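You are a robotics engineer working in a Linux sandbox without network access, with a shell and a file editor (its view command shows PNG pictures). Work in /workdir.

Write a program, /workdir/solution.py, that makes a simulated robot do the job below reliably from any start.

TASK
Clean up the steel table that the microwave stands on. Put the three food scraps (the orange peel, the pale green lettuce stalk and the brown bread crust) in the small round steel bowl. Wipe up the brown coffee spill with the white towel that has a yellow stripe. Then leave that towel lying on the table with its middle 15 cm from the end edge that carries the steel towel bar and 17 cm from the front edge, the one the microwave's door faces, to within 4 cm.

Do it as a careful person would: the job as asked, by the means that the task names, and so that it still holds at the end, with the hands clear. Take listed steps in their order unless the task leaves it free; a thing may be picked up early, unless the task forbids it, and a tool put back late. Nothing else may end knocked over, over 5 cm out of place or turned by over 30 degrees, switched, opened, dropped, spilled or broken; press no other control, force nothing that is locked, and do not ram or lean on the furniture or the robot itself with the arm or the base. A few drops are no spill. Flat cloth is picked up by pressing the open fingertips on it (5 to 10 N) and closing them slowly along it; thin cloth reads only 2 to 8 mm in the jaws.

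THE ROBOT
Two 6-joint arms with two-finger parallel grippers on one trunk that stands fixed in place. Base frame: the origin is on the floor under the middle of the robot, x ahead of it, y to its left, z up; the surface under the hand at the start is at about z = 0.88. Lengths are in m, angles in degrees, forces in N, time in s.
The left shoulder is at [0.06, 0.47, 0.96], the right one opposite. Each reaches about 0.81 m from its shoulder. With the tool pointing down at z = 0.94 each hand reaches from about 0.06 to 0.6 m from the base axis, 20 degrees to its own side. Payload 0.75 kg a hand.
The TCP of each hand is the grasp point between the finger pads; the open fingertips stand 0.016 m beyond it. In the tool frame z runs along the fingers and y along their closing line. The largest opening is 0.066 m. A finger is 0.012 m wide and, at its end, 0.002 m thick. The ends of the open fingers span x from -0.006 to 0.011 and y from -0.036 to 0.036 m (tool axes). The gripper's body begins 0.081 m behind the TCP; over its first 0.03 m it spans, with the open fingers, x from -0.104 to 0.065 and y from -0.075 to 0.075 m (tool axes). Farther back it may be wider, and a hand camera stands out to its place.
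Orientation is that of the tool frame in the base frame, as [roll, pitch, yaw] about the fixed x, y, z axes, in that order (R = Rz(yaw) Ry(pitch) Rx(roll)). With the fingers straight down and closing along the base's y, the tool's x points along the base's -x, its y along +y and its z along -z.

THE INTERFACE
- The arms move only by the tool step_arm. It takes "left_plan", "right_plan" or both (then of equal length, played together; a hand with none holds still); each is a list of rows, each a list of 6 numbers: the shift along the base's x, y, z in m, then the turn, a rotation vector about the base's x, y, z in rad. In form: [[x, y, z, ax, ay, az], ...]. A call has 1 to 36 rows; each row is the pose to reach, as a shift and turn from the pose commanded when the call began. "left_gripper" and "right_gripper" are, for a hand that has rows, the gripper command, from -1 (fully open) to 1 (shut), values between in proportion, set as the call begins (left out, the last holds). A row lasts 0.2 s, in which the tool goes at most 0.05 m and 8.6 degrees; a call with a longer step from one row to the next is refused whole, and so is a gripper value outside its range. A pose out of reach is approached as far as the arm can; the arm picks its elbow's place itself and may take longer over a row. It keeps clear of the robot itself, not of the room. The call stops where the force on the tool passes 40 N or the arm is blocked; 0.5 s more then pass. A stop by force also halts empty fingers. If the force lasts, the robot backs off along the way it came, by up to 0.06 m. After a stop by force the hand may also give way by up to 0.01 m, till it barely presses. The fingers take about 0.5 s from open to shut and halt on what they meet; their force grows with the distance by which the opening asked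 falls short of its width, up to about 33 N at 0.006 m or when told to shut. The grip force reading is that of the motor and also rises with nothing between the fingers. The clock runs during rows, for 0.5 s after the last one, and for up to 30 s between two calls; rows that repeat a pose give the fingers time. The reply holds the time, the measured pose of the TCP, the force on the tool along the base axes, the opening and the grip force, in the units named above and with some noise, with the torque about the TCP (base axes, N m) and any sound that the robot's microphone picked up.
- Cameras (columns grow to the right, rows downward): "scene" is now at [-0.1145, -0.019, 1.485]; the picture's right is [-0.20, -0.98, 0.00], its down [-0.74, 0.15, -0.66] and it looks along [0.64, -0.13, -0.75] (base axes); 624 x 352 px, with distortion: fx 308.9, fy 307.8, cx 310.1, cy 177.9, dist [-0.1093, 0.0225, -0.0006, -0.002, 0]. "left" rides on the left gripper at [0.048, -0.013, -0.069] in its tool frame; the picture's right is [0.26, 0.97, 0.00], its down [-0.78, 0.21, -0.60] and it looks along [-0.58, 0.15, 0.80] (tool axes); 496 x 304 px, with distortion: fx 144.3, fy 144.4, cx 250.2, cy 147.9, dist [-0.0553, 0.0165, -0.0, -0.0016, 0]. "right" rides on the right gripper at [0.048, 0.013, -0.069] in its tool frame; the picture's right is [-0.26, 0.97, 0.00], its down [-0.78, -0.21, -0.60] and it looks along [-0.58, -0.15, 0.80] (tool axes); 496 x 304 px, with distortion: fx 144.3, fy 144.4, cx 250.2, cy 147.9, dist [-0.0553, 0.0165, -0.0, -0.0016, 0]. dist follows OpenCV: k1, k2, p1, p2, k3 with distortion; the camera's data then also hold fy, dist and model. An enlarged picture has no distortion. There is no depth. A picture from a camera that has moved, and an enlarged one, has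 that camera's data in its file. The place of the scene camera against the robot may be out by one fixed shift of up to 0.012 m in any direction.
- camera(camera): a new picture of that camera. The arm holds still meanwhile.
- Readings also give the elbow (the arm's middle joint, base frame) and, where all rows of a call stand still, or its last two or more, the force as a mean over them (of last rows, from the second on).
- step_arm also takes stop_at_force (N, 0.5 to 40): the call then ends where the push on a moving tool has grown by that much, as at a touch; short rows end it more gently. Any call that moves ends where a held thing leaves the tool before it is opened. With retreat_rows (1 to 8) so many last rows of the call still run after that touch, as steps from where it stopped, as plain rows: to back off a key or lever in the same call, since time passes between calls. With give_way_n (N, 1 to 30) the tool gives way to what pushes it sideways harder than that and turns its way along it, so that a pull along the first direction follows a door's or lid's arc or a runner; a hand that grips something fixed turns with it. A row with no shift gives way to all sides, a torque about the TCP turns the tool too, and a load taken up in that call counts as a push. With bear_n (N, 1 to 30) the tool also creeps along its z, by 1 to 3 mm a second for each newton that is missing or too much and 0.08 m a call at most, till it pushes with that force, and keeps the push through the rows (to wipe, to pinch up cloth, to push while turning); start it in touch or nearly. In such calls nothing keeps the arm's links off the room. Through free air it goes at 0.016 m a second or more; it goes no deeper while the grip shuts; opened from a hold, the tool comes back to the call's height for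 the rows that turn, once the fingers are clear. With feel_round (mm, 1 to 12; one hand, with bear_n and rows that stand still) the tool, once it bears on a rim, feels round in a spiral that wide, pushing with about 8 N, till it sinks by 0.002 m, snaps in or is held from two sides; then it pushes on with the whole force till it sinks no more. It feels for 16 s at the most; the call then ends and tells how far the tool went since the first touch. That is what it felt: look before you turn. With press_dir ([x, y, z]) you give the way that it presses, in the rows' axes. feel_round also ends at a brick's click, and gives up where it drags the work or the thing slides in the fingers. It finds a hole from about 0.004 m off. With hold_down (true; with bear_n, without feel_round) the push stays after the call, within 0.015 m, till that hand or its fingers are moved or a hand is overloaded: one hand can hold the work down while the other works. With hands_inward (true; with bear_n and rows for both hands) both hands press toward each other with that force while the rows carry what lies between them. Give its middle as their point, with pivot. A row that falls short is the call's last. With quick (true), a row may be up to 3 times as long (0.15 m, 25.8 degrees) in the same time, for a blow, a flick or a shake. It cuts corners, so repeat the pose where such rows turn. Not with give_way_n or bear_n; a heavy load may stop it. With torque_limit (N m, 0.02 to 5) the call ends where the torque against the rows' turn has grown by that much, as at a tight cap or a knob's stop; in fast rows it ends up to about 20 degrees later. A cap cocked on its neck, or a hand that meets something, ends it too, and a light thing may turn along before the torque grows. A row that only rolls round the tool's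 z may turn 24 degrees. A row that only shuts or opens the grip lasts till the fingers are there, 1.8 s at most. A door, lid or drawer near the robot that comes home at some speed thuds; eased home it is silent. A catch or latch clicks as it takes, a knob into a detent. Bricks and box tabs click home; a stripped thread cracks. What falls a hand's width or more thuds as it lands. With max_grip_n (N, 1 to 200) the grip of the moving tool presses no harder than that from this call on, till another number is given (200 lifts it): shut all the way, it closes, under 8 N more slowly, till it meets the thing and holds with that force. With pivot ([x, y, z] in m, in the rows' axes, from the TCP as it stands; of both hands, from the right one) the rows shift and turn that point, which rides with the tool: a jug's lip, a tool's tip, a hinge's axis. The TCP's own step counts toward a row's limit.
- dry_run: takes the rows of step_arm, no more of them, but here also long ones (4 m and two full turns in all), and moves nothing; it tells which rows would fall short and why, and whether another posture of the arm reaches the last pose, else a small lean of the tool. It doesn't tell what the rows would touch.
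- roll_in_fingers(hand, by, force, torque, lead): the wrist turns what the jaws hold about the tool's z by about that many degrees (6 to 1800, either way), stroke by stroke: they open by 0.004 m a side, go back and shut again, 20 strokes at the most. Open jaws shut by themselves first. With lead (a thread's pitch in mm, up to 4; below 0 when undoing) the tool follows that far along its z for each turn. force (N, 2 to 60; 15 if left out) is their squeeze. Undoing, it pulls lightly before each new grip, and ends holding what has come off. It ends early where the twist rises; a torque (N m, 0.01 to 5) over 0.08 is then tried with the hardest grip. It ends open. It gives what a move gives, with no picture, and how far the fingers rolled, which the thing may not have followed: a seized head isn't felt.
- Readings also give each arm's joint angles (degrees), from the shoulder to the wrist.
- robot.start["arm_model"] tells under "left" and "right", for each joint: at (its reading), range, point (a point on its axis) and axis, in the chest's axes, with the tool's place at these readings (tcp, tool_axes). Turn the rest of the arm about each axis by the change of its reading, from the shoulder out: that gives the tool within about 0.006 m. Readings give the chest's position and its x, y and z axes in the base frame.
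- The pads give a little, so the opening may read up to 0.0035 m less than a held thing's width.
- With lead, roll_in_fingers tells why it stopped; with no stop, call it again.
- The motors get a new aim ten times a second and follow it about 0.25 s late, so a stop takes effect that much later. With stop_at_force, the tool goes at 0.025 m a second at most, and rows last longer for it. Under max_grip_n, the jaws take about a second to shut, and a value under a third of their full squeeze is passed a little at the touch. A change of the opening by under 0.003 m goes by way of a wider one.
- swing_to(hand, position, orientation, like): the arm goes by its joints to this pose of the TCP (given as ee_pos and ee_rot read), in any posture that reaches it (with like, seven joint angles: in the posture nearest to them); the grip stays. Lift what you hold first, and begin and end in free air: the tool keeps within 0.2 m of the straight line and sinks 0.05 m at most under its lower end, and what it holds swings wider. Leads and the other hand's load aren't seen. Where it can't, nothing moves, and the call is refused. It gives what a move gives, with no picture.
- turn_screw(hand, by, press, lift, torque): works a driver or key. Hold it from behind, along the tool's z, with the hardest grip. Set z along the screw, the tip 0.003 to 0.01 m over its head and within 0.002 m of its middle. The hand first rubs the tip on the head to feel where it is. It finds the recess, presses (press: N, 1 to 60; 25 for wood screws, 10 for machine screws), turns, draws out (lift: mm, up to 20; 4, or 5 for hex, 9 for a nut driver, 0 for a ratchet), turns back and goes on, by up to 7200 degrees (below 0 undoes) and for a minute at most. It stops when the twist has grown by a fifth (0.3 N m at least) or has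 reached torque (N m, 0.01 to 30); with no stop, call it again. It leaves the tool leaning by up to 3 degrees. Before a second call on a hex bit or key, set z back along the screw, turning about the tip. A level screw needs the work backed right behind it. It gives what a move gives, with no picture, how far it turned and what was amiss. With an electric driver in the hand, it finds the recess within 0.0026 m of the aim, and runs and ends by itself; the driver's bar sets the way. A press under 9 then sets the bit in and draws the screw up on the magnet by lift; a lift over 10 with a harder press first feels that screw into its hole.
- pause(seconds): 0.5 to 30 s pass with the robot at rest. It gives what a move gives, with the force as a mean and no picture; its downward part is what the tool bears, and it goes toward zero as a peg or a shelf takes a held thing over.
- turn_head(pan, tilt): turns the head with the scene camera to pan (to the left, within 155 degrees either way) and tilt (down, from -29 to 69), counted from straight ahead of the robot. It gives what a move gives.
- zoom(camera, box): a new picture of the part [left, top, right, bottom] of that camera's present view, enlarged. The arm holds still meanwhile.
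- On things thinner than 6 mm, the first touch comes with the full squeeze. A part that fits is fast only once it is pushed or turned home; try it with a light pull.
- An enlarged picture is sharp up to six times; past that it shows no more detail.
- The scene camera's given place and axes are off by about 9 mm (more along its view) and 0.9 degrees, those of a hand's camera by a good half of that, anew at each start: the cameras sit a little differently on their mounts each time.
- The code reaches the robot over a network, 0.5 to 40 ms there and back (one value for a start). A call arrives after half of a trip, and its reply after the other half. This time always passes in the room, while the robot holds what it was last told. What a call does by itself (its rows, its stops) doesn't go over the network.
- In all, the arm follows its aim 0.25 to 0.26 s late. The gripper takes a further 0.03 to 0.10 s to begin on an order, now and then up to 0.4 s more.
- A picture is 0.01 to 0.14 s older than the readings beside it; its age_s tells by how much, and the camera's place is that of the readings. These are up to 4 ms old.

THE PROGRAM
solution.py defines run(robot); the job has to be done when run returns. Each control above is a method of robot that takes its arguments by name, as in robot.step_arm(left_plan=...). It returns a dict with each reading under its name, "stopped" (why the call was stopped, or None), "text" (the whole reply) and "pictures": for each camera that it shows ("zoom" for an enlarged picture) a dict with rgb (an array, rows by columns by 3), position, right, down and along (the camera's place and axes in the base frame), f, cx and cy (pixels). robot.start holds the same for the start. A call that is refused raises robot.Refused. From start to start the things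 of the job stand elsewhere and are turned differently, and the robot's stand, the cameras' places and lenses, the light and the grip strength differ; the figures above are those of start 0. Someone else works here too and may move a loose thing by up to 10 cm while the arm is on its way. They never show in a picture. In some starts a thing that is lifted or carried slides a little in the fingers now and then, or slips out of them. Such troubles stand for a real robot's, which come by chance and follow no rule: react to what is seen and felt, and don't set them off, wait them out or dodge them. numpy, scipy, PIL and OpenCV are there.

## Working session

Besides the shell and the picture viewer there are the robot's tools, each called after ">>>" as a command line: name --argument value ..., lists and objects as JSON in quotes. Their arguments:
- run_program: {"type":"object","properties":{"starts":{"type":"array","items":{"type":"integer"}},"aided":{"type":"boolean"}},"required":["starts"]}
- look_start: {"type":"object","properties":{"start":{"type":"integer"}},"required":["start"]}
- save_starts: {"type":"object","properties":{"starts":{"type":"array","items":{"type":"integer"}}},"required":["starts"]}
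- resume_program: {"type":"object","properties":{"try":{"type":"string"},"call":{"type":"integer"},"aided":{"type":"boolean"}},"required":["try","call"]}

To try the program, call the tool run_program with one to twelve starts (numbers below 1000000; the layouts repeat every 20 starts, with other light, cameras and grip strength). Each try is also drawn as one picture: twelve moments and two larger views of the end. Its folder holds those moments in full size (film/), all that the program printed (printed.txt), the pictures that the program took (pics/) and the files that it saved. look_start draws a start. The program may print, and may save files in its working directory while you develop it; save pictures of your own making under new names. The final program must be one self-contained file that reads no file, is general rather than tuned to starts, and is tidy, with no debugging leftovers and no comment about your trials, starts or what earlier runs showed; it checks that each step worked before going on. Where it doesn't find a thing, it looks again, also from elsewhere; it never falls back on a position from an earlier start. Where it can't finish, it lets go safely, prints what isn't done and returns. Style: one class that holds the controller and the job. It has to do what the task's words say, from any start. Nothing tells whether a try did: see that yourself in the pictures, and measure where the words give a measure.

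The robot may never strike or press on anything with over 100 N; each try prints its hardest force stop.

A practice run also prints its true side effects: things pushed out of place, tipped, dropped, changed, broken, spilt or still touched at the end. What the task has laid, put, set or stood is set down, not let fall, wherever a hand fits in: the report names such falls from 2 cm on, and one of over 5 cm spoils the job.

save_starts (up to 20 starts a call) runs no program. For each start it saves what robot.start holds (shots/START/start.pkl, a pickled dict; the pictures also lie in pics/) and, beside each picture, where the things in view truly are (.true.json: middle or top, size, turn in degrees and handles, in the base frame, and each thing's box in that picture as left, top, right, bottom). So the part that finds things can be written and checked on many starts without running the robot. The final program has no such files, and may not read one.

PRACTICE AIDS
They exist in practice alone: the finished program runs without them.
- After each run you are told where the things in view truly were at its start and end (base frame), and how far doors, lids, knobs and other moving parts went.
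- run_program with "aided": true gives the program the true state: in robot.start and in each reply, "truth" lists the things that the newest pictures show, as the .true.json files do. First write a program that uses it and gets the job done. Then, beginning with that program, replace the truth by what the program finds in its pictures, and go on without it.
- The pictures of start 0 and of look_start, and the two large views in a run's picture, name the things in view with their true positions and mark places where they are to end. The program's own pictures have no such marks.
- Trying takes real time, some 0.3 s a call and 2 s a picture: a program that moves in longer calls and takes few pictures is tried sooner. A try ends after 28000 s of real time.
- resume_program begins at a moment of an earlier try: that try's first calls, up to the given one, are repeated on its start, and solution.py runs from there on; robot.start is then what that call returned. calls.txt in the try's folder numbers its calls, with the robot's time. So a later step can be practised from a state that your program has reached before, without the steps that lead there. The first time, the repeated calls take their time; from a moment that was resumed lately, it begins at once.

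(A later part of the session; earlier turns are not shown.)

```bash
cd /workdir && wc -l dev/p*.py && cat dev/p0_head.py dev/p1_vision.py
```

```text
   69 dev/p0_head.py
  339 dev/p1_vision.py
  265 dev/p2_plan.py
  150 dev/p3_motion.py
  187 dev/p4_look.py
  121 dev/p5_scraps.py
   79 dev/p6_towel.py
   62 dev/p7_job.py
   44 dev/pnp.py
 1316 total
"""Clean the microwave's table: scraps into the bowl, wipe up the spill, lay the towel down."""
import itertools

import cv2
import numpy as np
from scipy.spatial.transform import Rotation

# Places on the table are (u, v): u from the end edge with the towel bar, v from the front edge.
# A hand's pose is (x, y, z, heading, lean): the fingers lean toward the heading, in degrees,
# and close across it.
TABLE_Z = 0.88
TABLE_SIZE = (0.84, 0.76)
TOWEL_GOAL = np.array([0.15, 0.17])
TOWEL_SIZE = np.array([0.18, 0.152])
TOWEL_HEIGHT, STRIPE_TO_MIDDLE = 0.005, 0.069
BOWL_RADIUS, BOWL_HEIGHT = 0.069, 0.051
SCRAP_COUNT, SCRAP_HEIGHT = 3, 0.016
DISPLAY_Z = 1.11
# Body, handle and dial of the microwave: corners (u, v, z) of boxes, from its display.
MICROWAVE = np.array([[[-0.052, 0.0, 0.0], [0.44, 0.4, 1.18]],
                      [[0.074, -0.046, 0.94], [0.094, 0.0, 1.125]],
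                      [[-0.022, -0.02, 1.015], [0.022, 0.0, 1.06]]])

HANDS = ("left", "right")
UPPER_ARM, FOREARM, WRIST_TO_TCP = 0.306, 0.3, 0.2
# Shoulder and elbow trail their aims, in degrees per metre of reach: by weight, and by friction.
SAG_FROM, SAG, FRICTION_LAG = np.array([0.35, 0.42]), np.array([1.3, 4.5]), np.array([1.9, 1.3])
# How far the joints' readings may be off, from the base to the wrist.
OFFSET_SPREAD = np.radians([0.7, 0.1, 0.1, 3.0, 3.0, 3.0])
FULL_OPENING = 0.066
PINCH_ROLLS = (0, -2, 2, 0, -4, 4)
UP, DOWN = np.array([0.0, 0.0, 1.0, 0.0, 0.0]), [0.0, 0.0, -1.0]
CARRY_Z, SEARCH_Z, PARK_Z, PARK_RADIUS = 0.975, 1.02, 1.17, 0.25
# Balls (x, y, z, radius) in tool axes that fill one shut finger and the gripper's body.
FINGER = np.array([[-0.004, 0.002, 0.014, 0.002], [0.009, 0.002, 0.014, 0.002],
                   [-0.003, 0.004, 0.0, 0.004], [0.007, 0.004, 0.0, 0.004],
                   [0.002, 0.008, -0.018, 0.008], [0.002, 0.011, -0.038, 0.011],
                   [0.002, 0.015, -0.06, 0.015]])
BODY = np.array([[x, y, -0.098, 0.019] for x in (-0.017, 0.017) for y in (-0.058, -0.02, 0.02, 0.058)]
                + [[0.054, 0.0, -0.078, 0.014], [-0.087, 0.0, -0.115, 0.03], [-0.05, 0.0, -0.13, 0.03],
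                   [0.0, 0.0, -0.145, 0.04], [0.0, 0.0, -0.2, 0.04]])
CAMERA_BALL = 8


class Trouble(Exception):
    """A step did not work."""


class TableCleaner:
    """Sees, plans, moves and does the job."""

    def __init__(self, robot):
        self.robot = robot
        self.readings = robot.start
        chest = np.array(robot.start["chest position"])
        self.shoulder = {hand: chest + robot.start["arm_model"][hand]["point"][1] for hand in HANDS}
        self.opening = dict.fromkeys(HANDS, FULL_OPENING)
        self.load = dict.fromkeys(HANDS)
        self.parked = dict.fromkeys(HANDS, False)
        self.lead = {hand: np.zeros(2) for hand in HANDS}
        self.trend = {hand: np.zeros(2) for hand in HANDS}
        self.offsets = {hand: np.zeros(6) for hand in HANDS}
        self.edges = {hand: [] for hand in HANDS}
        self.head_error = np.zeros(6)
        self.corner = self.axes = self.microwave = self.view = None
        self.bowl = self.towel = self.towel_side = self.spill = None
        self.scraps, self.failed_grasps, self.disputed = [], [], []
        self.wanted_reach, self.delivered, self.failed_pinches = 0.045, 0, 0

    # ------------------------------------------------------------------ picture geometry

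    @staticmethod
    def unit(degrees):
        angle = np.radians(degrees)
        return np.stack([np.cos(angle), np.sin(angle)], axis=-1)

    @staticmethod
    def bearing(vector):
        return np.degrees(np.arctan2(vector[..., 1], vector[..., 0]))

    @staticmethod
    def wrap(degrees, period=360):
        return (degrees + period / 2) % period - period / 2

    @staticmethod
    def at_height(xy, z):
        xy = np.asarray(xy, float)
        return np.concatenate([xy, np.broadcast_to(z, xy.shape[:-1])[..., None]], axis=-1)

    def to_base(self, uv):
        return self.corner + np.asarray(uv) @ self.axes

    def to_table(self, xy):
        return (np.asarray(xy)[..., :2] - self.corner) @ self.axes.T

    def on_table(self, xy, margin=0.0):
        uv = self.to_table(xy)
        return np.all((uv > margin) & (uv < np.array(TABLE_SIZE) - margin), axis=-1)

    @staticmethod
    def project(pic, points):
        """Pixels of points; those that the lens cannot see land far outside the picture."""
        d = points - pic["position"]
        depth = np.maximum(d @ pic["along"], 1e-3)
        x, y = d @ pic["right"] / depth, d @ pic["down"] / depth
        r2 = x * x + y * y
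        k1, k2, p1, p2 = pic.get("dist", np.zeros(5))[:4]
        k = 1 + k1 * r2 + k2 * r2 * r2
        px = np.stack([pic["f"] * (x * k + 2 * p1 * x * y + p2 * (r2 + 2 * x * x)) + pic["cx"],
                       pic.get("fy", pic["f"]) * (y * k + p1 * (r2 + 2 * y * y) + 2 * p2 * x * y)
                       + pic["cy"]], axis=-1)
        return np.clip(px, -2e4, 2e4)

    @staticmethod
    def rays(pic, pixels):
        lens = np.array([[pic["f"], 0, pic["cx"]], [0, pic.get("fy", pic["f"]), pic["cy"]], [0, 0, 1]])
        flat = cv2.undistortPoints(np.array(pixels, float).reshape(-1, 1, 2), lens,
                                   np.array(pic.get("dist", np.zeros(5)), float))[:, 0]
        return flat[:, :1] * pic["right"] + flat[:, 1:] * pic["down"] + pic["along"]

    def on_plane(self, pic, pixels, z):
        """Where the rays of pixels meet the level plane at z (far away if they never do)."""
        rays = self.rays(pic, pixels)
        reach = (z - pic["position"][2]) / np.minimum(rays[:, 2:], -1e-3)
        return pic["position"][:2] + rays[:, :2] * reach

    def sample(self, pic, image, xy, z):
        """The image's values at a grid of places on a level plane, and which of them it shows."""
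        px = self.project(pic, self.at_height(xy, z)).astype(np.float32)
        height, width = image.shape[:2]
        seen = np.all((px > 1) & (px < [width - 2, height - 2]), axis=-1)
        return cv2.remap(image, px[..., 0], px[..., 1], cv2.INTER_LINEAR,
                         borderMode=cv2.BORDER_REPLICATE), seen

    @staticmethod
    def grid(first, second):
        return np.stack(np.meshgrid(first, second), axis=-1)

    def outline_mask(self, pic, points):
        mask = np.zeros(pic["rgb"].shape[:2], np.uint8)
        hull = cv2.convexHull(self.project(pic, points).round().astype(np.int32))
        return cv2.fillConvexPoly(mask, hull, 1) > 0

    @staticmethod
    def smoothed(pic, sigma=0.8):
        return cv2.GaussianBlur(pic["rgb"].astype(np.float32), (0, 0), sigma)

    def balanced(self, pic):
        """Red, green and blue, with the colour cast taken out by way of the grey steel."""
        rgb = self.smoothed(pic)
        top, low = rgb.max(axis=2), rgb.min(axis=2)
        grey = (low > 0.7 * top) & (top > 70) & (top < 245)
        if grey.sum() > 500:
            cast = np.median(rgb[grey] / rgb[grey].mean(axis=1, keepdims=True), axis=0)
            rgb = rgb / np.clip(cast, 0.9, 1.1).astype(np.float32)
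        return cv2.split(rgb)

    @staticmethod
    def blobs(mask, least):
        count, labels, stats, _ = cv2.connectedComponentsWithStats(mask.astype(np.uint8))
        return [labels == i for i in range(1, count) if stats[i, cv2.CC_STAT_AREA] >= least]

    @staticmethod
    def opened(mask):
        return cv2.morphologyEx(mask.astype(np.uint8), cv2.MORPH_OPEN, np.ones((3, 3))) > 0

    @staticmethod
    def pixels_of(mask):
        return np.argwhere(mask)[:, ::-1].astype(float)

    def outline_on_plane(self, pic, mask, z):
        outlines = cv2.findContours(mask.astype(np.uint8), cv2.RETR_EXTERNAL, cv2.CHAIN_APPROX_NONE)[0]
        return self.on_plane(pic, max(outlines, key=len)[:, 0], z).astype(np.float32)

    # ------------------------------------------------------------------ calibration by straight edges

    def find_edges(self, pic, hand=None):
        """Straight edges as pairs of rays to their ends, leaving out those of a hand's own fingers."""
        scale = 260 if hand else 1.5 * pic["f"]
        middle = np.array([500, 320])
        flat = (self.grid(*map(np.arange, 2 * middle)) - middle) / scale
        frame = np.array([pic["right"], pic["down"]])
        px = self.project(pic, pic["position"] + flat @ frame + pic["along"]).astype(np.float32)
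        grey = np.sqrt(255 * pic["rgb"].mean(axis=2, dtype=np.float32))
        straightened = cv2.remap(grey, px, None, cv2.INTER_CUBIC, borderMode=cv2.BORDER_REPLICATE)
        lines = cv2.createLineSegmentDetector(cv2.LSD_REFINE_STD, 0.6).detect(np.uint8(straightened.clip(0, 255)))[0]
        ends = (np.reshape([] if lines is None else lines, (-1, 2, 2)) - middle) / scale
        rays = ends @ frame + pic["along"]
        px = self.project(pic, pic["position"] + rays.mean(axis=1))
        keep = np.all((px > 3) & (px < np.array(grey.shape[::-1]) - 4), axis=1)
        keep &= np.linalg.norm(ends[:, 0] - ends[:, 1], axis=1) > 22 / scale
        if hand:
            x, y = (ends.mean(axis=1) * [1 if hand == "left" else -1, 1]).T
            keep &= ~((x < -0.32 - 0.33 * y) & (y > -0.45)) & ~((x > 0.25 + 0.1 * y) & (y > 0.3 * x - 0.39))
        return rays[keep] / np.linalg.norm(rays[keep], axis=-1, keepdims=True)

    def fit_angles(self, views, spread):
        """The turns about given axes that make the edges of (edges, axes) views run along the table or upright."""
        rays = np.concatenate([edges for edges, _ in views])
        turns = np.concatenate([np.broadcast_to(axes, (len(edges), *axes.shape)) for edges, axes in views])
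        directions = np.vstack([self.at_height(self.axes, 0.0), UP[:3]])
        normals = np.cross(rays[:, 0], rays[:, 1])
        length = np.linalg.norm(normals, axis=1, keepdims=True)
        normals, noise = normals / length, 0.005 + 0.0012 / length
        scale = noise * np.sqrt(np.maximum(1 - (rays.mean(axis=1) @ directions.T) ** 2, 0.06))

        def misfits(angles):
            turned = Rotation.from_rotvec(angles @ turns).apply(normals)
            slopes = np.cross(turned[:, None], directions) @ turns.transpose(0, 2, 1)
            return turned @ directions.T / scale, slopes / scale[..., None]

        misfit, slopes = misfits(np.zeros(len(spread)))
        longest = np.argsort(-length[:, 0])[:300]
        trials = np.array(list(itertools.product(*[np.linspace(-2.7, 2.7, 19) * wide if wide > 0.015 else [0]
                                                   for wide in spread])))
        off = abs(misfit[longest, :, None] + slopes[longest] @ trials.T).min(axis=1) / (1 + 0.008 / noise[longest])
        votes = (np.exp(-off ** 2 / 2) * length[longest]).sum(axis=0) - 0.03 * ((trials / spread) ** 2).sum(axis=1)
        angles = trials[votes.argmax()]
        for tolerance in (3, 2.5, 2, 1.5, 1.5, 1.5):
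            misfit, slopes = misfits(angles)
            nearest = np.arange(len(rays)), abs(misfit).argmin(axis=1)
            weighted = slopes[nearest].T / (1 + (misfit[nearest] / tolerance) ** 2) ** 2 / len(views) ** 0.5
            angles = angles - np.linalg.solve(weighted @ slopes[nearest] + np.diag(spread ** -2),
                                              weighted @ misfit[nearest] + angles / spread ** 2)
        return angles

    @staticmethod
    def corrected(pic, error, pivot):
        """The picture with its camera shifted, and turned about a pivot."""
        turn = Rotation.from_rotvec(error[3:])
        return dict(pic, position=pivot + turn.apply(pic["position"] - pivot) + error[:3],
                    **{axis: turn.apply(np.array(pic[axis])) for axis in ("right", "down", "along")})

    # ------------------------------------------------------------------ table and microwave

    def find_displays(self, pic):
        """Rays to light blue digits on black within the robot's surroundings."""
        red, green, blue = cv2.split(self.smoothed(pic, 1.2))
        lit = (np.minimum(green, blue) - red > 18) & (green > 0.8 * blue) & (green > 70)
        found = []
        for blob in self.blobs(cv2.dilate(lit.astype(np.uint8), np.ones((7, 7))), 80):
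            around = cv2.dilate(blob.astype(np.uint8), np.ones((7, 7))) > blob
            pixel = self.pixels_of(blob & lit).mean(axis=0)
            place = self.on_plane(pic, pixel, DISPLAY_Z)[0]
            if np.median(green[around]) < 60 and np.linalg.norm(place) < 1.5:
                found.append((place, self.rays(pic, pixel)[0]))
        return found

    def find_table(self, pic):
        """Fit the front and end edges of a bright top around the microwave's display."""
        steel = np.log(self.smoothed(pic).min(axis=2) + 10)
        us, vs = np.arange(-0.75, 0.75, 0.01), np.arange(-0.65, 0.55, 0.01)
        corners = self.grid(us, vs)
        plausible = np.all(corners < -0.18, axis=-1)
        best = (0.85, None, None)
        for (anchor, _), turn in itertools.product(self.find_displays(pic), range(0, 360, 2)):
            axes = self.unit(np.array([turn + 90, turn]))
            if anchor @ axes[1] < 0.2:
                continue
            view, seen = self.sample(pic, steel, anchor + corners @ axes, TABLE_Z)
            across = np.clip(np.roll(view, -1, 1) - np.roll(view, 1, 1), -0.7, 0.7) * seen
            inward = np.clip(np.roll(view, -1, 0) - np.roll(view, 1, 0), -0.7, 0.7) * seen
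            front = cv2.blur(inward, (70, 1), anchor=(0, 0))
            end = cv2.blur(across, (1, 55), anchor=(0, 0))
            top = cv2.blur(view, (70, 15), anchor=(0, 0))
            score = (front + end + 0.5 * np.minimum(top - 4.6, 0.2)) * plausible
            at = np.unravel_index(score.argmax(), score.shape)
            if score[at] > best[0]:
                best = (score[at], anchor + corners[at] @ axes, axes)
        if best[1] is not None:
            self.corner, self.axes = best[1:]
        return best[1] is not None

    def refine_table(self, pic):
        """Lay both edges exactly on the step from the bright top to what lies around it."""
        steel = np.log(self.smoothed(pic).min(axis=2) + 10)
        offsets = np.arange(-0.03, 0.03, 0.001)
        strips = (self.grid(np.arange(0.03, 0.7, 0.005), offsets),
                  self.grid(np.arange(0.03, 0.45, 0.005), offsets)[..., ::-1])
        best = None
        for turn in self.bearing(self.axes[1]) + np.arange(-3, 3.1, 0.25):
            axes = self.unit(np.array([turn + 90, turn]))
            score, shift = 0, []
            for strip in strips:
                view, seen = self.sample(pic, steel, self.corner + strip @ axes, TABLE_Z)
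                steps = (np.clip(view[6:] - view[:-6], -1, 1) * seen[3:-3]).mean(axis=1)
                score += steps.max()
                shift.append(offsets[3 + steps.argmax()])
            if best is None or score > best[0]:
                best = (score, self.corner + np.array(shift[::-1]) @ axes, axes)
        self.corner, self.axes = best[1:]

    def find_microwave(self, wide, close):
        """The (u, v) of the display on the microwave's front, from the front's black lower edge."""
        displays = [d for d in self.find_displays(wide) if self.on_table(d[0])]
        if not displays:
            return None
        place, ray = displays[0]
        u, v = self.to_table(place)
        vs = np.arange(v - 0.05, v + 0.05, 0.001)
        strip = self.to_base(self.grid(np.arange(u, u + 0.35, 0.005), vs))
        view, seen = self.sample(close, np.log(self.smoothed(close).mean(axis=2) + 5), strip, TABLE_Z + 0.005)
        steps = (np.clip(view[:-10] - view[10:], -1, 1) * seen[5:-5]).mean(axis=1)
        front = vs[5 + steps.argmax()]
        along = self.axes @ ray[:2]
        return np.array([u + (front - v) * along[0] / along[1], front])

    # ------------------------------------------------------------------ loose things

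    def find_bowl(self, pic, near, span):
        """The middle of the bowl's rim within span of a place, and how much of the rim shows."""
        step = 0.002
        count = int((span + BOWL_RADIUS) / step) + 4
        offsets = self.grid(*[np.arange(-count, count + 1) * step] * 2)
        size = int(BOWL_RADIUS / step) + 3
        spokes = offsets[count - size:count + size + 1, count - size:count + size + 1] @ [1, 1j]
        ring = np.exp(-((abs(spokes) - BOWL_RADIUS) / step) ** 2 / 2)
        ring = ring / ring.sum() * np.exp(2j * np.angle(spokes))
        bright = np.log(self.smoothed(pic, 0.6).mean(axis=2) + 20)
        view, seen = self.sample(pic, bright, near + offsets, TABLE_Z + BOWL_HEIGHT)
        slope = cv2.Sobel(view, cv2.CV_64F, 1, 0) + 1j * cv2.Sobel(view, cv2.CV_64F, 0, 1)
        edges = slope ** 2 / (abs(slope) ** 2 + 0.3 ** 2) * seen
        score = cv2.filter2D(edges.real, -1, ring.real) + cv2.filter2D(edges.imag, -1, ring.imag)
        score *= (np.linalg.norm(offsets, axis=-1) < span) & self.on_table(near + offsets)
        at = np.unravel_index(score.argmax(), score.shape)
        return near + offsets[at], score[at]

    def bowl_mask(self, pic, bowl):
        circle = self.unit(np.arange(0, 360, 10))
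        return self.outline_mask(pic, np.vstack([
            self.at_height(bowl + (BOWL_RADIUS + 0.003) * circle, TABLE_Z + BOWL_HEIGHT),
            self.at_height(bowl + 0.058 * circle, TABLE_Z + 0.02),
            self.at_height(bowl + 0.04 * circle, TABLE_Z)]))

    def food_colours(self, pic):
        """Masks of pale green and of orange to brown."""
        red, green, blue = self.balanced(pic)
        yellow = (green - blue) / (green + 15)
        pale_green = (green > 0.97 * red) & (yellow > 0.17) & (green > 40)
        warm = ((yellow > 0.27) & (green <= 0.97 * red) & (green > 0.52 * red) & (red > 50)
                & (green - blue > 0.7 * (red - green)))
        return pale_green, warm

    def find_scraps(self, pic, hidden=False, z=TABLE_Z):
        """Scraps as rectangles around their lit tops, outside the hidden part of the picture."""
        red, green, blue = self.balanced(pic)
        hidden = np.broadcast_to(hidden, red.shape)
        cut = cv2.dilate(np.pad(hidden, 1, constant_values=True).astype(np.uint8), np.ones((5, 5)))[1:-1, 1:-1] > 0
        pale_green, warm = self.food_colours(pic)
        found = []
        for mask, shade in itertools.product((pale_green | warm, pale_green, warm), (0.62, 0.3, 0.8)):
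            for blob in self.blobs(self.opened(mask & ~hidden), 40):
                top = self.opened(blob & (green > shade * np.percentile(green[blob], 75)))
                if top.sum() < 30:
                    continue
                outline = self.outline_on_plane(pic, top, z + SCRAP_HEIGHT - 0.003)
                middle, size, turn = cv2.minAreaRect(outline)
                stripe = np.median(blue[top] / (green[top] + 1)) < 0.27 and np.median(green[top] / red[top]) > 0.85
                if (self.on_table(middle, -0.02) and not stripe and 0.01 < min(size) < 0.055
                        and 0.024 < max(size) < 0.075 and cv2.contourArea(outline) > 0.68 * size[0] * size[1]
                        and all(np.linalg.norm(other["xy"] - middle) > 0.022 for other in found)):
                    found.append({"xy": np.array(middle), "turn": turn + 90 * (size[1] > size[0]),
                                  "size": np.sort(size)[::-1] + 0.002, "whole": not (blob & cut).any(),
                                  "green": pale_green[top].mean() > 0.5})
        return found

    def find_towel(self, pic):
        """The towel's middle and turn, from its stripe and the side on which the cloth lies."""
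        red, green, blue = self.balanced(pic)
        stripe = (blue < 0.36 * green) & (green > 0.76 * red) & (green < 1.1 * red) & (green > 70)
        best = None
        for blob in self.blobs(cv2.dilate(stripe.astype(np.uint8), np.ones((5, 5))), 60):
            places = self.on_plane(pic, self.pixels_of(blob & stripe), TABLE_Z + 0.007)
            middle = places.mean(axis=0)
            along, across = np.linalg.eigh(np.cov(places.T))[1].T[::-1]
            ends = np.percentile((places - middle) @ along, [0.5, 99.5])
            length = ends[1] - ends[0]
            if self.on_table(middle, -0.02) and 0.08 < length < 0.3 and (best is None or length > best[0]):
                best = (length, middle + along * ends.mean(), along, across)
        if best is None:
            return None
        length, middle, along, across = best
        white = np.minimum(np.minimum(red, green), blue)

        def likeness(side):
            patch = self.grid(np.linspace(-0.06, 0.06, 15), np.linspace(0.025, 0.125, 15))
            places = middle + patch @ np.array([along, side * across])
            view, seen = self.sample(pic, white, places, TABLE_Z + 0.005)
            level = np.percentile(view * seen * self.on_table(places), [15, 85])
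            known = self.towel_side is not None and side * across @ self.towel_side > 0.5
            return known, 2 * level[0] - level[1]

        self.towel_side = inward = max((1, -1), key=likeness) * across
        return {"xy": middle + STRIPE_TO_MIDDLE * inward, "turn": self.bearing(along), "inward": inward,
                "size": TOWEL_SIZE, "flat": length > 0.15}

    def find_spill(self, pic):
        """The outline, in (u, v), of the largest dark brown patch on the table."""
        red, green, blue = self.balanced(pic)
        brown = (blue < 0.3 * red - 1) & (green < 0.6 * red) & (red > 12)
        best = (0.0006, None)
        for blob in self.blobs(self.opened(brown), 60):
            places = self.on_plane(pic, self.pixels_of(blob), TABLE_Z).astype(np.float32)
            outline = cv2.convexHull(places)[:, 0]
            area = cv2.contourArea(outline)
            if self.on_table(outline).all() and best[0] < area < 0.03:
                best = (area, self.to_table(outline))
        return best[1]
```

```bash
cd /workdir && cat dev/p2_plan.py dev/p3_motion.py
```

```text
    # ------------------------------------------------------------------ the arm among the things

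    def tool_axes(self, poses):
        """The tool's x, y and z axes as rows."""
        ahead, lean = self.unit(poses[..., 3]), np.radians(poses[..., 4:])
        return np.stack([np.concatenate([-ahead * np.cos(lean), -np.sin(lean)], axis=-1),
                         self.at_height(self.unit(poses[..., 3] + 90), 0.0),
                         np.concatenate([ahead * np.sin(lean), -np.cos(lean)], axis=-1)], axis=-2)

    def azimuth(self, hand, places):
        return self.bearing(places[..., :2] - self.shoulder[hand][:2])

    def unwound(self, hand, poses):
        """The poses with their headings within half a turn of the arm's own direction."""
        poses, azimuth = np.array(poses, float), self.azimuth(hand, poses)
        poses[..., 3] = azimuth + self.wrap(poses[..., 3] - azimuth)
        return poses

    def limbs(self, hand, poses):
        """The directions of upper arm, forearm and fingers."""
        fingers = self.tool_axes(poses)[..., 2, :]
        wrist = poses[..., :3] - WRIST_TO_TCP * fingers - self.shoulder[hand]
        span = np.linalg.norm(wrist, axis=-1)
        slope = np.arcsin(wrist[..., 2] / span) + np.arccos(
            np.clip((UPPER_ARM ** 2 + span ** 2 - FOREARM ** 2) / (2 * UPPER_ARM * span), -1, 1))
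        upper = self.at_height(self.unit(self.bearing(wrist)) * np.cos(slope)[..., None], np.sin(slope))
        return upper, (wrist - UPPER_ARM * upper) / FOREARM, fingers

    def jacobian(self, hand, poses):
        """For each joint from the base to the wrist, the shift and turn of the tool per rad."""
        upper, fore, fingers = self.limbs(hand, poses)
        from_wrist = WRIST_TO_TCP * fingers
        from_elbow = from_wrist + FOREARM * fore
        from_shoulder = from_elbow + UPPER_ARM * upper
        side = self.at_height(self.unit(self.bearing(from_shoulder - from_wrist) - 90), 0.0)
        bend = np.cross(fore, fingers)
        bend /= np.linalg.norm(bend, axis=-1, keepdims=True) + 1e-9
        axes = np.stack([np.broadcast_to(UP[:3], side.shape), side, side, fore, bend, fingers], axis=-2)
        levers = np.stack([from_shoulder, from_shoulder, from_elbow, from_wrist, from_wrist, from_wrist], axis=-2)
        return np.concatenate([np.cross(axes, levers), axes], axis=-1)

    def spare_reach(self, hand, poses):
        """How much farther the arm could stretch; below zero where a joint would pass its range."""
        upper, fore, fingers = self.limbs(hand, poses)
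        wrist = UPPER_ARM * upper + FOREARM * fore
        pitch = np.degrees(np.arccos(np.clip(np.sum(fore * fingers, axis=-1), -1, 1)))
        twist = self.wrap(poses[..., 3] - self.bearing(wrist))
        within = ((upper[..., 2] > 0.17) & (pitch > 15) & (pitch < 121) & (abs(twist) < 125)
                  & (np.hypot(wrist[..., 0], wrist[..., 1]) > 0.17))
        return np.where(within, UPPER_ARM + FOREARM - 0.004 - np.linalg.norm(wrist, axis=-1), -1.0)

    def balls(self, poses, shape):
        """Middles and radii of balls that ride with the tool."""
        return poses[..., None, :3] + shape[:, :3] @ self.tool_axes(poses), shape[:, 3]

    @staticmethod
    def finger_shape(opening):
        finger = FINGER + [0, opening / 2, 0, 0]
        return np.vstack([finger, finger * [1, -1, 1, 1]])

    @staticmethod
    def body_shape(hand):
        body = BODY.copy()
        body[CAMERA_BALL, 1] = -0.015 if hand == "left" else 0.015
        return body

    @staticmethod
    def box_gap(points, radii, low, high):
        beyond = np.maximum(low - points, points - high)
        gap = np.linalg.norm(np.maximum(beyond, 0), axis=-1) + np.minimum(beyond.max(axis=-1), 0)
        return (gap - radii).min(axis=-1)

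    def slab_gap(self, points, radii, thing, height):
        """The gap to a flat rectangular thing on the table."""
        local = (points[..., :2] - thing["xy"]) @ self.unit(thing["turn"] + np.array([0, 90])).T
        half = thing["size"] / 2
        return self.box_gap(self.at_height(local, points[..., 2]), radii,
                            np.r_[-half, 0], np.r_[half, TABLE_Z + height])

    def bowl_gap(self, points, radii):
        """The gap to the bowl's wall, which curves up from a flat bottom."""
        curve = BOWL_HEIGHT - 0.003
        out = np.maximum(np.linalg.norm(points[..., :2] - self.bowl["xy"], axis=-1) - (BOWL_RADIUS - curve), 0)
        over = points[..., 2] - TABLE_Z - BOWL_HEIGHT
        return (np.where(over < 0, abs(np.hypot(out, over) - curve), np.hypot(out - curve, over)) - radii).min(axis=-1)

    def furniture_gap(self, points, radii):
        """The gap to the microwave and to whatever stands beyond the table's far end."""
        local = self.at_height(self.to_table(points), points[..., 2])
        beyond = np.array([[[TABLE_SIZE[0] + 0.05, 0.1, 0], [2, 1, 1.12]]])
        boxes = np.vstack([MICROWAVE + np.r_[self.microwave, 0], beyond])
        return np.min([self.box_gap(local, radii, *box) for box in boxes], axis=0)

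    def gaps(self, hand, poses, opening, target=None):
        """The hand's gaps to the furniture, the table top, the bowl and the low things but the target."""
        body = self.body_shape(hand)
        points, radii = self.balls(poses, np.vstack([body, self.finger_shape(opening)]))
        low = [self.slab_gap(points, radii, scrap, SCRAP_HEIGHT) for scrap in self.scraps if scrap is not target]
        if self.towel is not None and self.towel is not target:
            low.append(self.slab_gap(points, radii, self.towel, 0.008))
        free = np.ones(poses.shape[:-1])
        return {"furniture": self.furniture_gap(points, radii),
                "table": (points[..., :len(body), 2] - body[:, 3]).min(axis=-1) - TABLE_Z,
                "bowl": free if self.bowl is None else self.bowl_gap(points, radii),
                "low": np.min(low + [free], axis=0)}

    @staticmethod
    def shortfall(value, wanted, scale):
        return (np.maximum(wanted - value, 0) / scale) ** 2

    def risk(self, hand, poses, opening, target=None, bowl_room=0.02):
        """A cost that grows as room and reach run out, and is infinite where they have."""
        gaps, spare = self.gaps(hand, poses, opening, target), self.spare_reach(hand, poses)
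        cost = (self.shortfall(gaps["furniture"], 0.03, 0.007) + self.shortfall(gaps["table"], 0.02, 0.008)
                + self.shortfall(gaps["bowl"], bowl_room, 0.005) + self.shortfall(gaps["low"], 0.01, 0.004)
                + self.shortfall(spare, self.wanted_reach, 0.011))
        possible = (spare > 0.008) & (gaps["furniture"] > 0) & (gaps["table"] > 0.002) & (gaps["bowl"] > 0)
        return np.where(possible, cost, np.inf)

    # ------------------------------------------------------------------ planning

    @staticmethod
    def combinations(*choices):
        return [values.ravel() for values in np.meshgrid(*choices, indexing="ij")]

    def touching(self, xy, heading, lean):
        """Poses with the fingertips on the table on both sides of xy."""
        sin, cos = np.sin(np.radians(lean)), np.cos(np.radians(lean))
        return np.column_stack([xy - 0.011 * sin[:, None] * self.unit(heading),
                                TABLE_Z + 0.016 * cos + 0.011 * sin, heading, lean])

    def backed_off(self, poses, rise):
        """The poses raised, and drawn back as far as the fingers lean."""
        poses = poses + rise * UP
        poses[..., :2] -= rise * np.sin(np.radians(poses[..., 4:])) * self.unit(poses[..., 3])
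        return poses

    def change(self, poses, earlier):
        """A cost for giving up an earlier plan."""
        if earlier is None:
            return 0.0
        return (self.wrap(poses[:, 3] - earlier[3]) / 15) ** 2 + ((poses[:, 4] - earlier[4]) / 10) ** 2

    def plan_grasp(self, hand, scrap, earlier=None):
        """The best (cost, pose, opening) to take a scrap."""
        side, skew, lean, short = self.combinations([0, 90, 180, 270], np.arange(-35, 36, 5),
                                                    np.arange(0, 49, 4), [-0.008, 0, 0.005, 0.01, 0.015])
        heading = scrap["turn"] + side + skew
        length = np.where(side % 180 == 0, *scrap["size"])
        poses = self.touching(scrap["xy"] - short[:, None] * self.unit(scrap["turn"] + side), heading, lean)
        cost = ((skew / 14) ** 2 + (lean / 35) ** 2 + (short / length * 6) ** 2 + self.change(poses, earlier)
                + (self.wrap(heading - self.azimuth(hand, poses)) / 90) ** 2)
        for failed_hand, pose in self.failed_grasps:
            if failed_hand == hand and np.linalg.norm(pose[:2] - scrap["xy"]) < 0.04:
                cost += 3 * np.exp(-(self.wrap(heading - pose[3]) / 20) ** 2)
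        usable = (self.spare_reach(hand, poses) > 0) & (short < 0.3 * length)
        poses, cost = poses[usable], cost[usable]
        best = (np.inf, None, None)
        for opening in (FULL_OPENING, 0.058, 0.05, 0.043) if len(poses) else ():
            slack = self.slab_gap(*self.balls(poses, self.finger_shape(opening)), scrap, SCRAP_HEIGHT)
            stages = np.array([poses, poses + 0.025 * UP, self.backed_off(poses + 0.025 * UP, 0.04)])
            total = (cost + self.shortfall(slack, 0.014, 0.003) + np.where(slack > 0.004, 0, np.inf)
                     + self.risk(hand, stages, opening, scrap).max(axis=0))
            if total.min() < best[0]:
                best = (total.min(), self.unwound(hand, poses[total.argmin()]), opening)
        return best

    def load_shape(self, scrap, pose):
        """Balls in tool axes for a scrap gripped at this pose: its middle, then its corners."""
        corners = np.array([[0, 0], [1, 1], [1, -1], [-1, 1], [-1, -1]]) * (scrap["size"] - SCRAP_HEIGHT) / 2
        points = self.at_height(scrap["xy"] + corners @ self.unit(scrap["turn"] + np.array([0, 90])),
                                TABLE_Z + SCRAP_HEIGHT / 2)
        return np.column_stack([(points - pose[:3]) @ self.tool_axes(pose).T, np.full(5, SCRAP_HEIGHT / 2)])

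    def plan_drop(self, hand, load, earlier=None):
        """The best (cost, pose) to let go of a load low in the bowl, beside what lies there."""
        bowl = self.bowl["xy"]
        outward = self.unit(self.azimuth(hand, bowl) + np.array([0, 90]))
        twist, lean, far, aside = self.combinations(np.arange(-60, 61, 15), [0, 10, 20, 28, 35, 40, 45, 50, 55, 60, 65],
                                                    np.arange(-0.03, 0.011, 0.01), [-0.02, -0.01, 0, 0.01, 0.02])
        poses = np.column_stack([np.zeros((len(lean), 3)), self.azimuth(hand, bowl) + twist, lean])
        poses[:, :2] = bowl + np.column_stack([far, aside]) @ outward - self.balls(poses, load)[0][:, 0, :2]
        heights = np.arange(CARRY_Z, TABLE_Z + 0.02, -0.006)
        poses = poses + heights[:, None, None] * UP
        wanted = (0.02, -0.02, 0)[min(self.delivered, 2)]
        cost = (((far + 0.004) / 0.016) ** 2 + ((aside - wanted) / 0.014) ** 2 + (twist / 60) ** 2 + (lean / 40) ** 2
                + self.change(poses[0], earlier))
        usable = self.spare_reach(hand, poses[0]) > 0
        if not usable.any():
            return np.inf, None
        poses, cost = poses[:, usable], cost[usable]
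        points, radii = self.balls(poses, load)
        risk = self.risk(hand, poses, 2 * abs(load[:, 1]).max() + SCRAP_HEIGHT + 0.01, bowl_room=0.011)
        risk[self.bowl_gap(points, radii) < 0.002] = np.inf
        fall = points[..., 0, 2] - SCRAP_HEIGHT / 2 - TABLE_Z - 0.004
        total = cost + np.maximum.accumulate(risk) + np.where(fall < 0.045, (fall / 0.007) ** 2, np.inf)
        return total.min(), self.unwound(hand, poses[np.unravel_index(total.argmin(), total.shape)])

    def plan_relay(self, giver, taker, target=None):
        """The best (cost, pose) to set a scrap down on the table where the other hand can take it."""
        spots = self.to_base(self.grid(np.arange(0.06, 0.8, 0.025), np.arange(0.055, 0.3, 0.025)).reshape(-1, 2))
        headings, leans = np.arange(0, 360, 15), np.arange(0, 49, 8)
        index, heading, lean = self.combinations(np.arange(len(spots)), headings, leans)
        poses = self.touching(spots[index], heading, lean)
        costs = {}
        for hand in (giver, taker):
            cost = np.full(len(poses), np.inf)
            usable = self.spare_reach(hand, poses) > 0
            cost[usable] = self.risk(hand, poses[usable], FULL_OPENING, target, 0.03) + (lean[usable] / 35) ** 2
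            costs[hand] = cost.reshape(len(spots), len(headings), len(leans))
        taking = costs[taker].min(axis=2, keepdims=True)
        total = costs[giver] + np.minimum(taking, np.roll(taking, len(headings) // 2, axis=1))
        room = self.shortfall(self.to_table(spots)[:, 1], 0.1, 0.04)
        for thing, height in [(scrap, SCRAP_HEIGHT) for scrap in self.scraps] + [(self.towel, 0.008)]:
            if thing is not None and thing is not target:
                gap = self.slab_gap(self.at_height(spots, TABLE_Z)[:, None], 0.035, thing, height)
                room += self.shortfall(gap, 0.02, 0.005)
        total += room[:, None, None]
        return total.min(), self.unwound(giver, poses[total.argmin()])

    def plan_pinch(self, path):
        """The hand and the pose that can pinch the towel's middle and slide it along a path of (u, v).

        The fingers close across the arm's plane, where its sag leaves both tips equally low."""
        places, options = np.vstack([self.towel["xy"], self.to_base(path)]), []
        for hand, twist, lean in itertools.product(HANDS, range(-40, 41, 4), range(0, 33, 4)):
            heading = self.azimuth(hand, self.towel["xy"]) + twist
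            poses = self.touching(places, *np.outer([heading, lean], np.ones(len(places)))) + TOWEL_HEIGHT * UP
            cost = (self.risk(hand, poses, FULL_OPENING, self.towel).max() + (lean / 16) ** 2 + (twist / 20) ** 2
                    + (self.wrap(heading - self.towel["turn"], 90) / 20) ** 2)
            options.append((cost, hand, poses[0]))
        cost, hand, pose = min(options, key=lambda option: option[0])
        if np.isinf(cost):
            raise Trouble("no hand can slide the towel there")
        return hand, pose

    def plan_look(self, hand, spot):
        """A pose from which the hand's camera looks down on a spot, if there is one."""
        back, lean = self.combinations([0.04, 0.1, 0.16], [0, 15, 30])
        heading = np.full(len(lean), self.azimuth(hand, spot))
        poses = np.column_stack([self.at_height(spot - back[:, None] * self.unit(heading), SEARCH_Z), heading, lean])
        cost = self.risk(hand, poses, FULL_OPENING) + back / 0.05 + lean / 20
        return poses[cost.argmin()] if cost.min() < 8 else None

    def plan_route(self, hand, start, goal, target=None):
        """Waypoints to the goal: straight, or round a corner where that leaves more room."""
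        share, back, rise, lean = self.combinations([0.5, 0.1, 0.9], [0, 0.03, 0.07, 0.13], [0, 0.03, 0.08], [0, 1, 2])
        corners = start + share[:, None] * (goal - start) + rise[:, None] * UP
        corners[:, :2] -= back[:, None] * self.axes[1]
        corners[:, 4] = np.choose(lean, [corners[:, 4], start[4], goal[4]])
        steps = np.linspace(0, 1, 16)[:, None, None]
        ways = np.concatenate([start + steps * (corners - start), corners + steps * (goal - corners)])
        gaps, spare = self.gaps(hand, ways, self.opening[hand], target), self.spare_reach(hand, ways)
        wanted = {"furniture": 0.04, "table": 0.02, "bowl": 0.02, "low": 0.02}
        cost = back / 0.05 + rise / 0.03 + 0.2 * (lean > 0) + 0.1 * (share != 0.5)
        cost += sum(self.shortfall(gaps[name], wanted[name], 0.004).mean(axis=0) for name in wanted)
        cost += self.shortfall(np.maximum(spare, -0.01), 0.035, 0.005).mean(axis=0)
        for name in ("furniture", "bowl"):
            cost[gaps[name].min(axis=0) < np.minimum(0.004, gaps[name][[0, -1]].min(axis=0) - 0.004)] = np.inf
        if self.load[hand] is not None:
            cost += 20 * (~self.on_table(ways, 0.04)).mean(axis=0)
        if np.isinf(cost.min()):
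            raise Trouble("there is no free way for the hand")
        return [corners[cost.argmin()], goal]

    # ------------------------------------------------------------------ moving

    def reading(self, hand, name):
        return np.array(self.readings[f"{hand}_{name}"])

    def rotation(self, hand):
        return Rotation.from_euler("xyz", self.reading(hand, "ee_rot"), degrees=True)

    def misreading(self, hand, poses):
        """The shift and turn from where the tool is read to where it is."""
        return self.offsets[hand] @ self.jacobian(hand, poses)

    def pose(self, hand):
        error = np.zeros(6)
        for _ in range(3):
            _, across, fingers = (Rotation.from_rotvec(error[3:]) * self.rotation(hand)).as_matrix().T
            heading = self.bearing(across) - 90
            lean = np.degrees(np.arctan2(fingers[:2] @ self.unit(heading), -fingers[2]))
            pose = np.r_[self.reading(hand, "ee_pos") + error[:3], heading, lean]
            error = self.misreading(hand, pose)
        return self.unwound(hand, pose)

    def play(self, hand, rows, **options):
        """Run rows in as many calls as it takes, and tell why they were stopped, if they were."""
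        places, turns = rows[:, :3], Rotation.from_rotvec(rows[:, 3:])
        place, turn = np.zeros(3), Rotation.identity()
        for first in range(0, len(rows), 36):
            part = slice(first, first + 36)
            plan = np.column_stack([places[part] - place, (turns[part] * turn.inv()).as_rotvec()])
            try:
                self.readings = self.robot.step_arm(**{f"{hand}_plan": plan.tolist()}, **options)
            except self.robot.Refused as refusal:
                raise Trouble(f"a move was refused ({refusal})") from refusal
            if self.readings["stopped"] or "bear_n" in options:
                self.lead[hand], self.trend[hand] = np.zeros(2), np.zeros(2)
            if self.readings["stopped"]:
                return self.readings["stopped"]
            place, turn = places[part][-1], turns[part][-1]
        return None

    @staticmethod
    def in_steps(corners, stride):
        """Points along a line of corners, at most a stride and 6 degrees apart."""
        points = [corners[0]]
        for start, end in zip(corners, corners[1:]):
            count = max(np.linalg.norm((end - start)[:3]) / stride, np.linalg.norm((end - start)[3:]) / 6, 1)
            points.extend(np.linspace(start, end, int(np.ceil(count)) + 1)[1:])
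        return np.array(points)

    def leads(self, hand, poses):
        """Shifts and turns by which the aim runs ahead of the poses, for sag and friction in shoulder and elbow."""
        upper, fore = (np.arctan2(limb[:, 2], np.linalg.norm(limb[:, :2], axis=1))
                       for limb in self.limbs(hand, poses)[:2])
        reaches = np.linalg.norm(poses[1:, :2] - self.shoulder[hand][:2], axis=1)
        angles = [self.lead[hand]]
        for move, reach in zip(np.degrees(np.diff([upper, fore - upper])).T, reaches):
            self.trend[hand] = np.clip(self.trend[hand] + move / 0.7, -1, 1)
            wanted = SAG * (reach - SAG_FROM) + FRICTION_LAG * reach * self.trend[hand]
            limit = 0.6 if len(angles) > 1 else 2.2
            angles.append(angles[-1] + np.clip(wanted - angles[-1], -limit, limit))
        self.lead[hand] = angles[-1]
        leads = (np.radians(angles)[..., None] * self.jacobian(hand, poses)[:, 1:3]).sum(axis=1)
        return np.vstack([leads[1], leads[1:]]) - leads[0]

    def follow(self, hand, waypoints, stride=0.035, led=True, **options):
        self.parked[hand] = False
        poses = self.in_steps([self.pose(hand), *waypoints], stride)
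        aims = (self.leads(hand, poses) if led else 0) - self.misreading(hand, poses)
        frames = Rotation.from_matrix(self.tool_axes(poses).transpose(0, 2, 1))
        turns = Rotation.from_rotvec(aims[:, 3:]) * frames * self.rotation(hand).inv()
        rows = np.hstack([poses[:, :3] + aims[:, :3] - self.reading(hand, "ee_pos"), turns.as_rotvec()])
        if np.linalg.norm(rows[0, 3:]) > 0.08:
            rows = np.vstack([rows[0] / 2, rows])
        stopped = self.play(hand, rows, **options)
        if stopped:
            if self.spare_reach(hand, self.pose(hand)) < self.wanted_reach:
                self.wanted_reach += 0.015
            raise Trouble(f"the {hand} hand was stopped ({stopped})")

    def shift(self, hand, by):
        """Move without turning."""
        self.follow(hand, [self.pose(hand) + np.r_[by, 0, 0]], 0.015)

    def settle(self, hand, goal, tolerance):
        """Make up for what the soft joints fall short by; the height matters least."""
        for _ in range(4):
            error = (goal - self.pose(hand))[:3]
            if np.linalg.norm(error * [1, 1, 0.5]) < tolerance:
                return
            self.shift(hand, error * min(0.85, 0.03 / np.linalg.norm(error)))
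        if np.linalg.norm((goal - self.pose(hand))[:3]) > 0.02:
            raise Trouble(f"the {hand} hand does not get to its place")

    def rest_pose(self, hand, azimuth):
        """Drawn in close to the shoulder and high, where the arm can swing freely."""
        return np.r_[self.shoulder[hand][:2] + PARK_RADIUS * self.unit(azimuth), PARK_Z, azimuth, 0]

    def swing(self, hand, start, end):
        return [self.rest_pose(hand, azimuth) for azimuth in np.linspace(start, end, int(abs(end - start) / 17) + 2)]

    def travel(self, hand, goal, target=None, tolerance=0.008):
        """Go to a pose over the table by a free way."""
        start, way = self.pose(hand), []
        if self.parked[hand]:
            way = self.swing(hand, self.azimuth(hand, start), self.azimuth(hand, goal))
            start = way[-1]
        self.follow(hand, way + self.plan_route(hand, start, goal, target), 0.035 if self.load[hand] is None else 0.025)
        self.settle(hand, goal, tolerance)

    def park(self, hand):
        """Draw the arm in and swing it outward, out of the scene camera's view."""
        if self.parked[hand]:
            return
        here = self.pose(hand)
        way = self.swing(hand, self.azimuth(hand, here), 70 if hand == "left" else -70)
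        if self.microwave is not None and here[2] < PARK_Z - 0.08:
            way = self.plan_route(hand, here, way[0]) + way[1:]
        self.follow(hand, way)
        self.parked[hand] = True

    def set_opening(self, hand, opening, rows=2, **options):
        self.opening[hand] = opening = float(np.clip(opening, 0, FULL_OPENING))
        options[f"{hand}_gripper"] = 1 - 2 * opening / FULL_OPENING
        return self.play(hand, np.zeros((rows, 6)), **options)

    def sink(self, hand, pose):
        """Creep down to a pose, or until something bears the hand; tell the height that is left."""
        idle = 0
        for _ in range(14):
            error = (pose - self.pose(hand))[:3]
            if -error[2] < 0.003 or idle >= 9:
                break
            rows = np.zeros((int(np.clip(-error[2] / 0.005, 2, 4)), 6))
            if -error[2] > 0.017 and idle < 4:
                rows[:, :2] = np.clip(0.7 * error[:2], -0.003, 0.003)
            stopped = self.play(hand, rows, bear_n=2, press_dir=DOWN)
            if stopped:
                raise Trouble(f"the {hand} hand was stopped ({stopped})")
            idle = idle + len(rows) if (pose - self.pose(hand))[2] - error[2] < 0.0015 else 0
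        return self.pose(hand)[2] - pose[2]

    def rise(self, hand, height):
        """Go straight up by about this much."""
        goal = self.pose(hand)[2] + height
        for _ in range(3):
            short = goal - self.pose(hand)[2]
            if short < 0.006:
                return
            self.shift(hand, [0, 0, short + 0.003])
```

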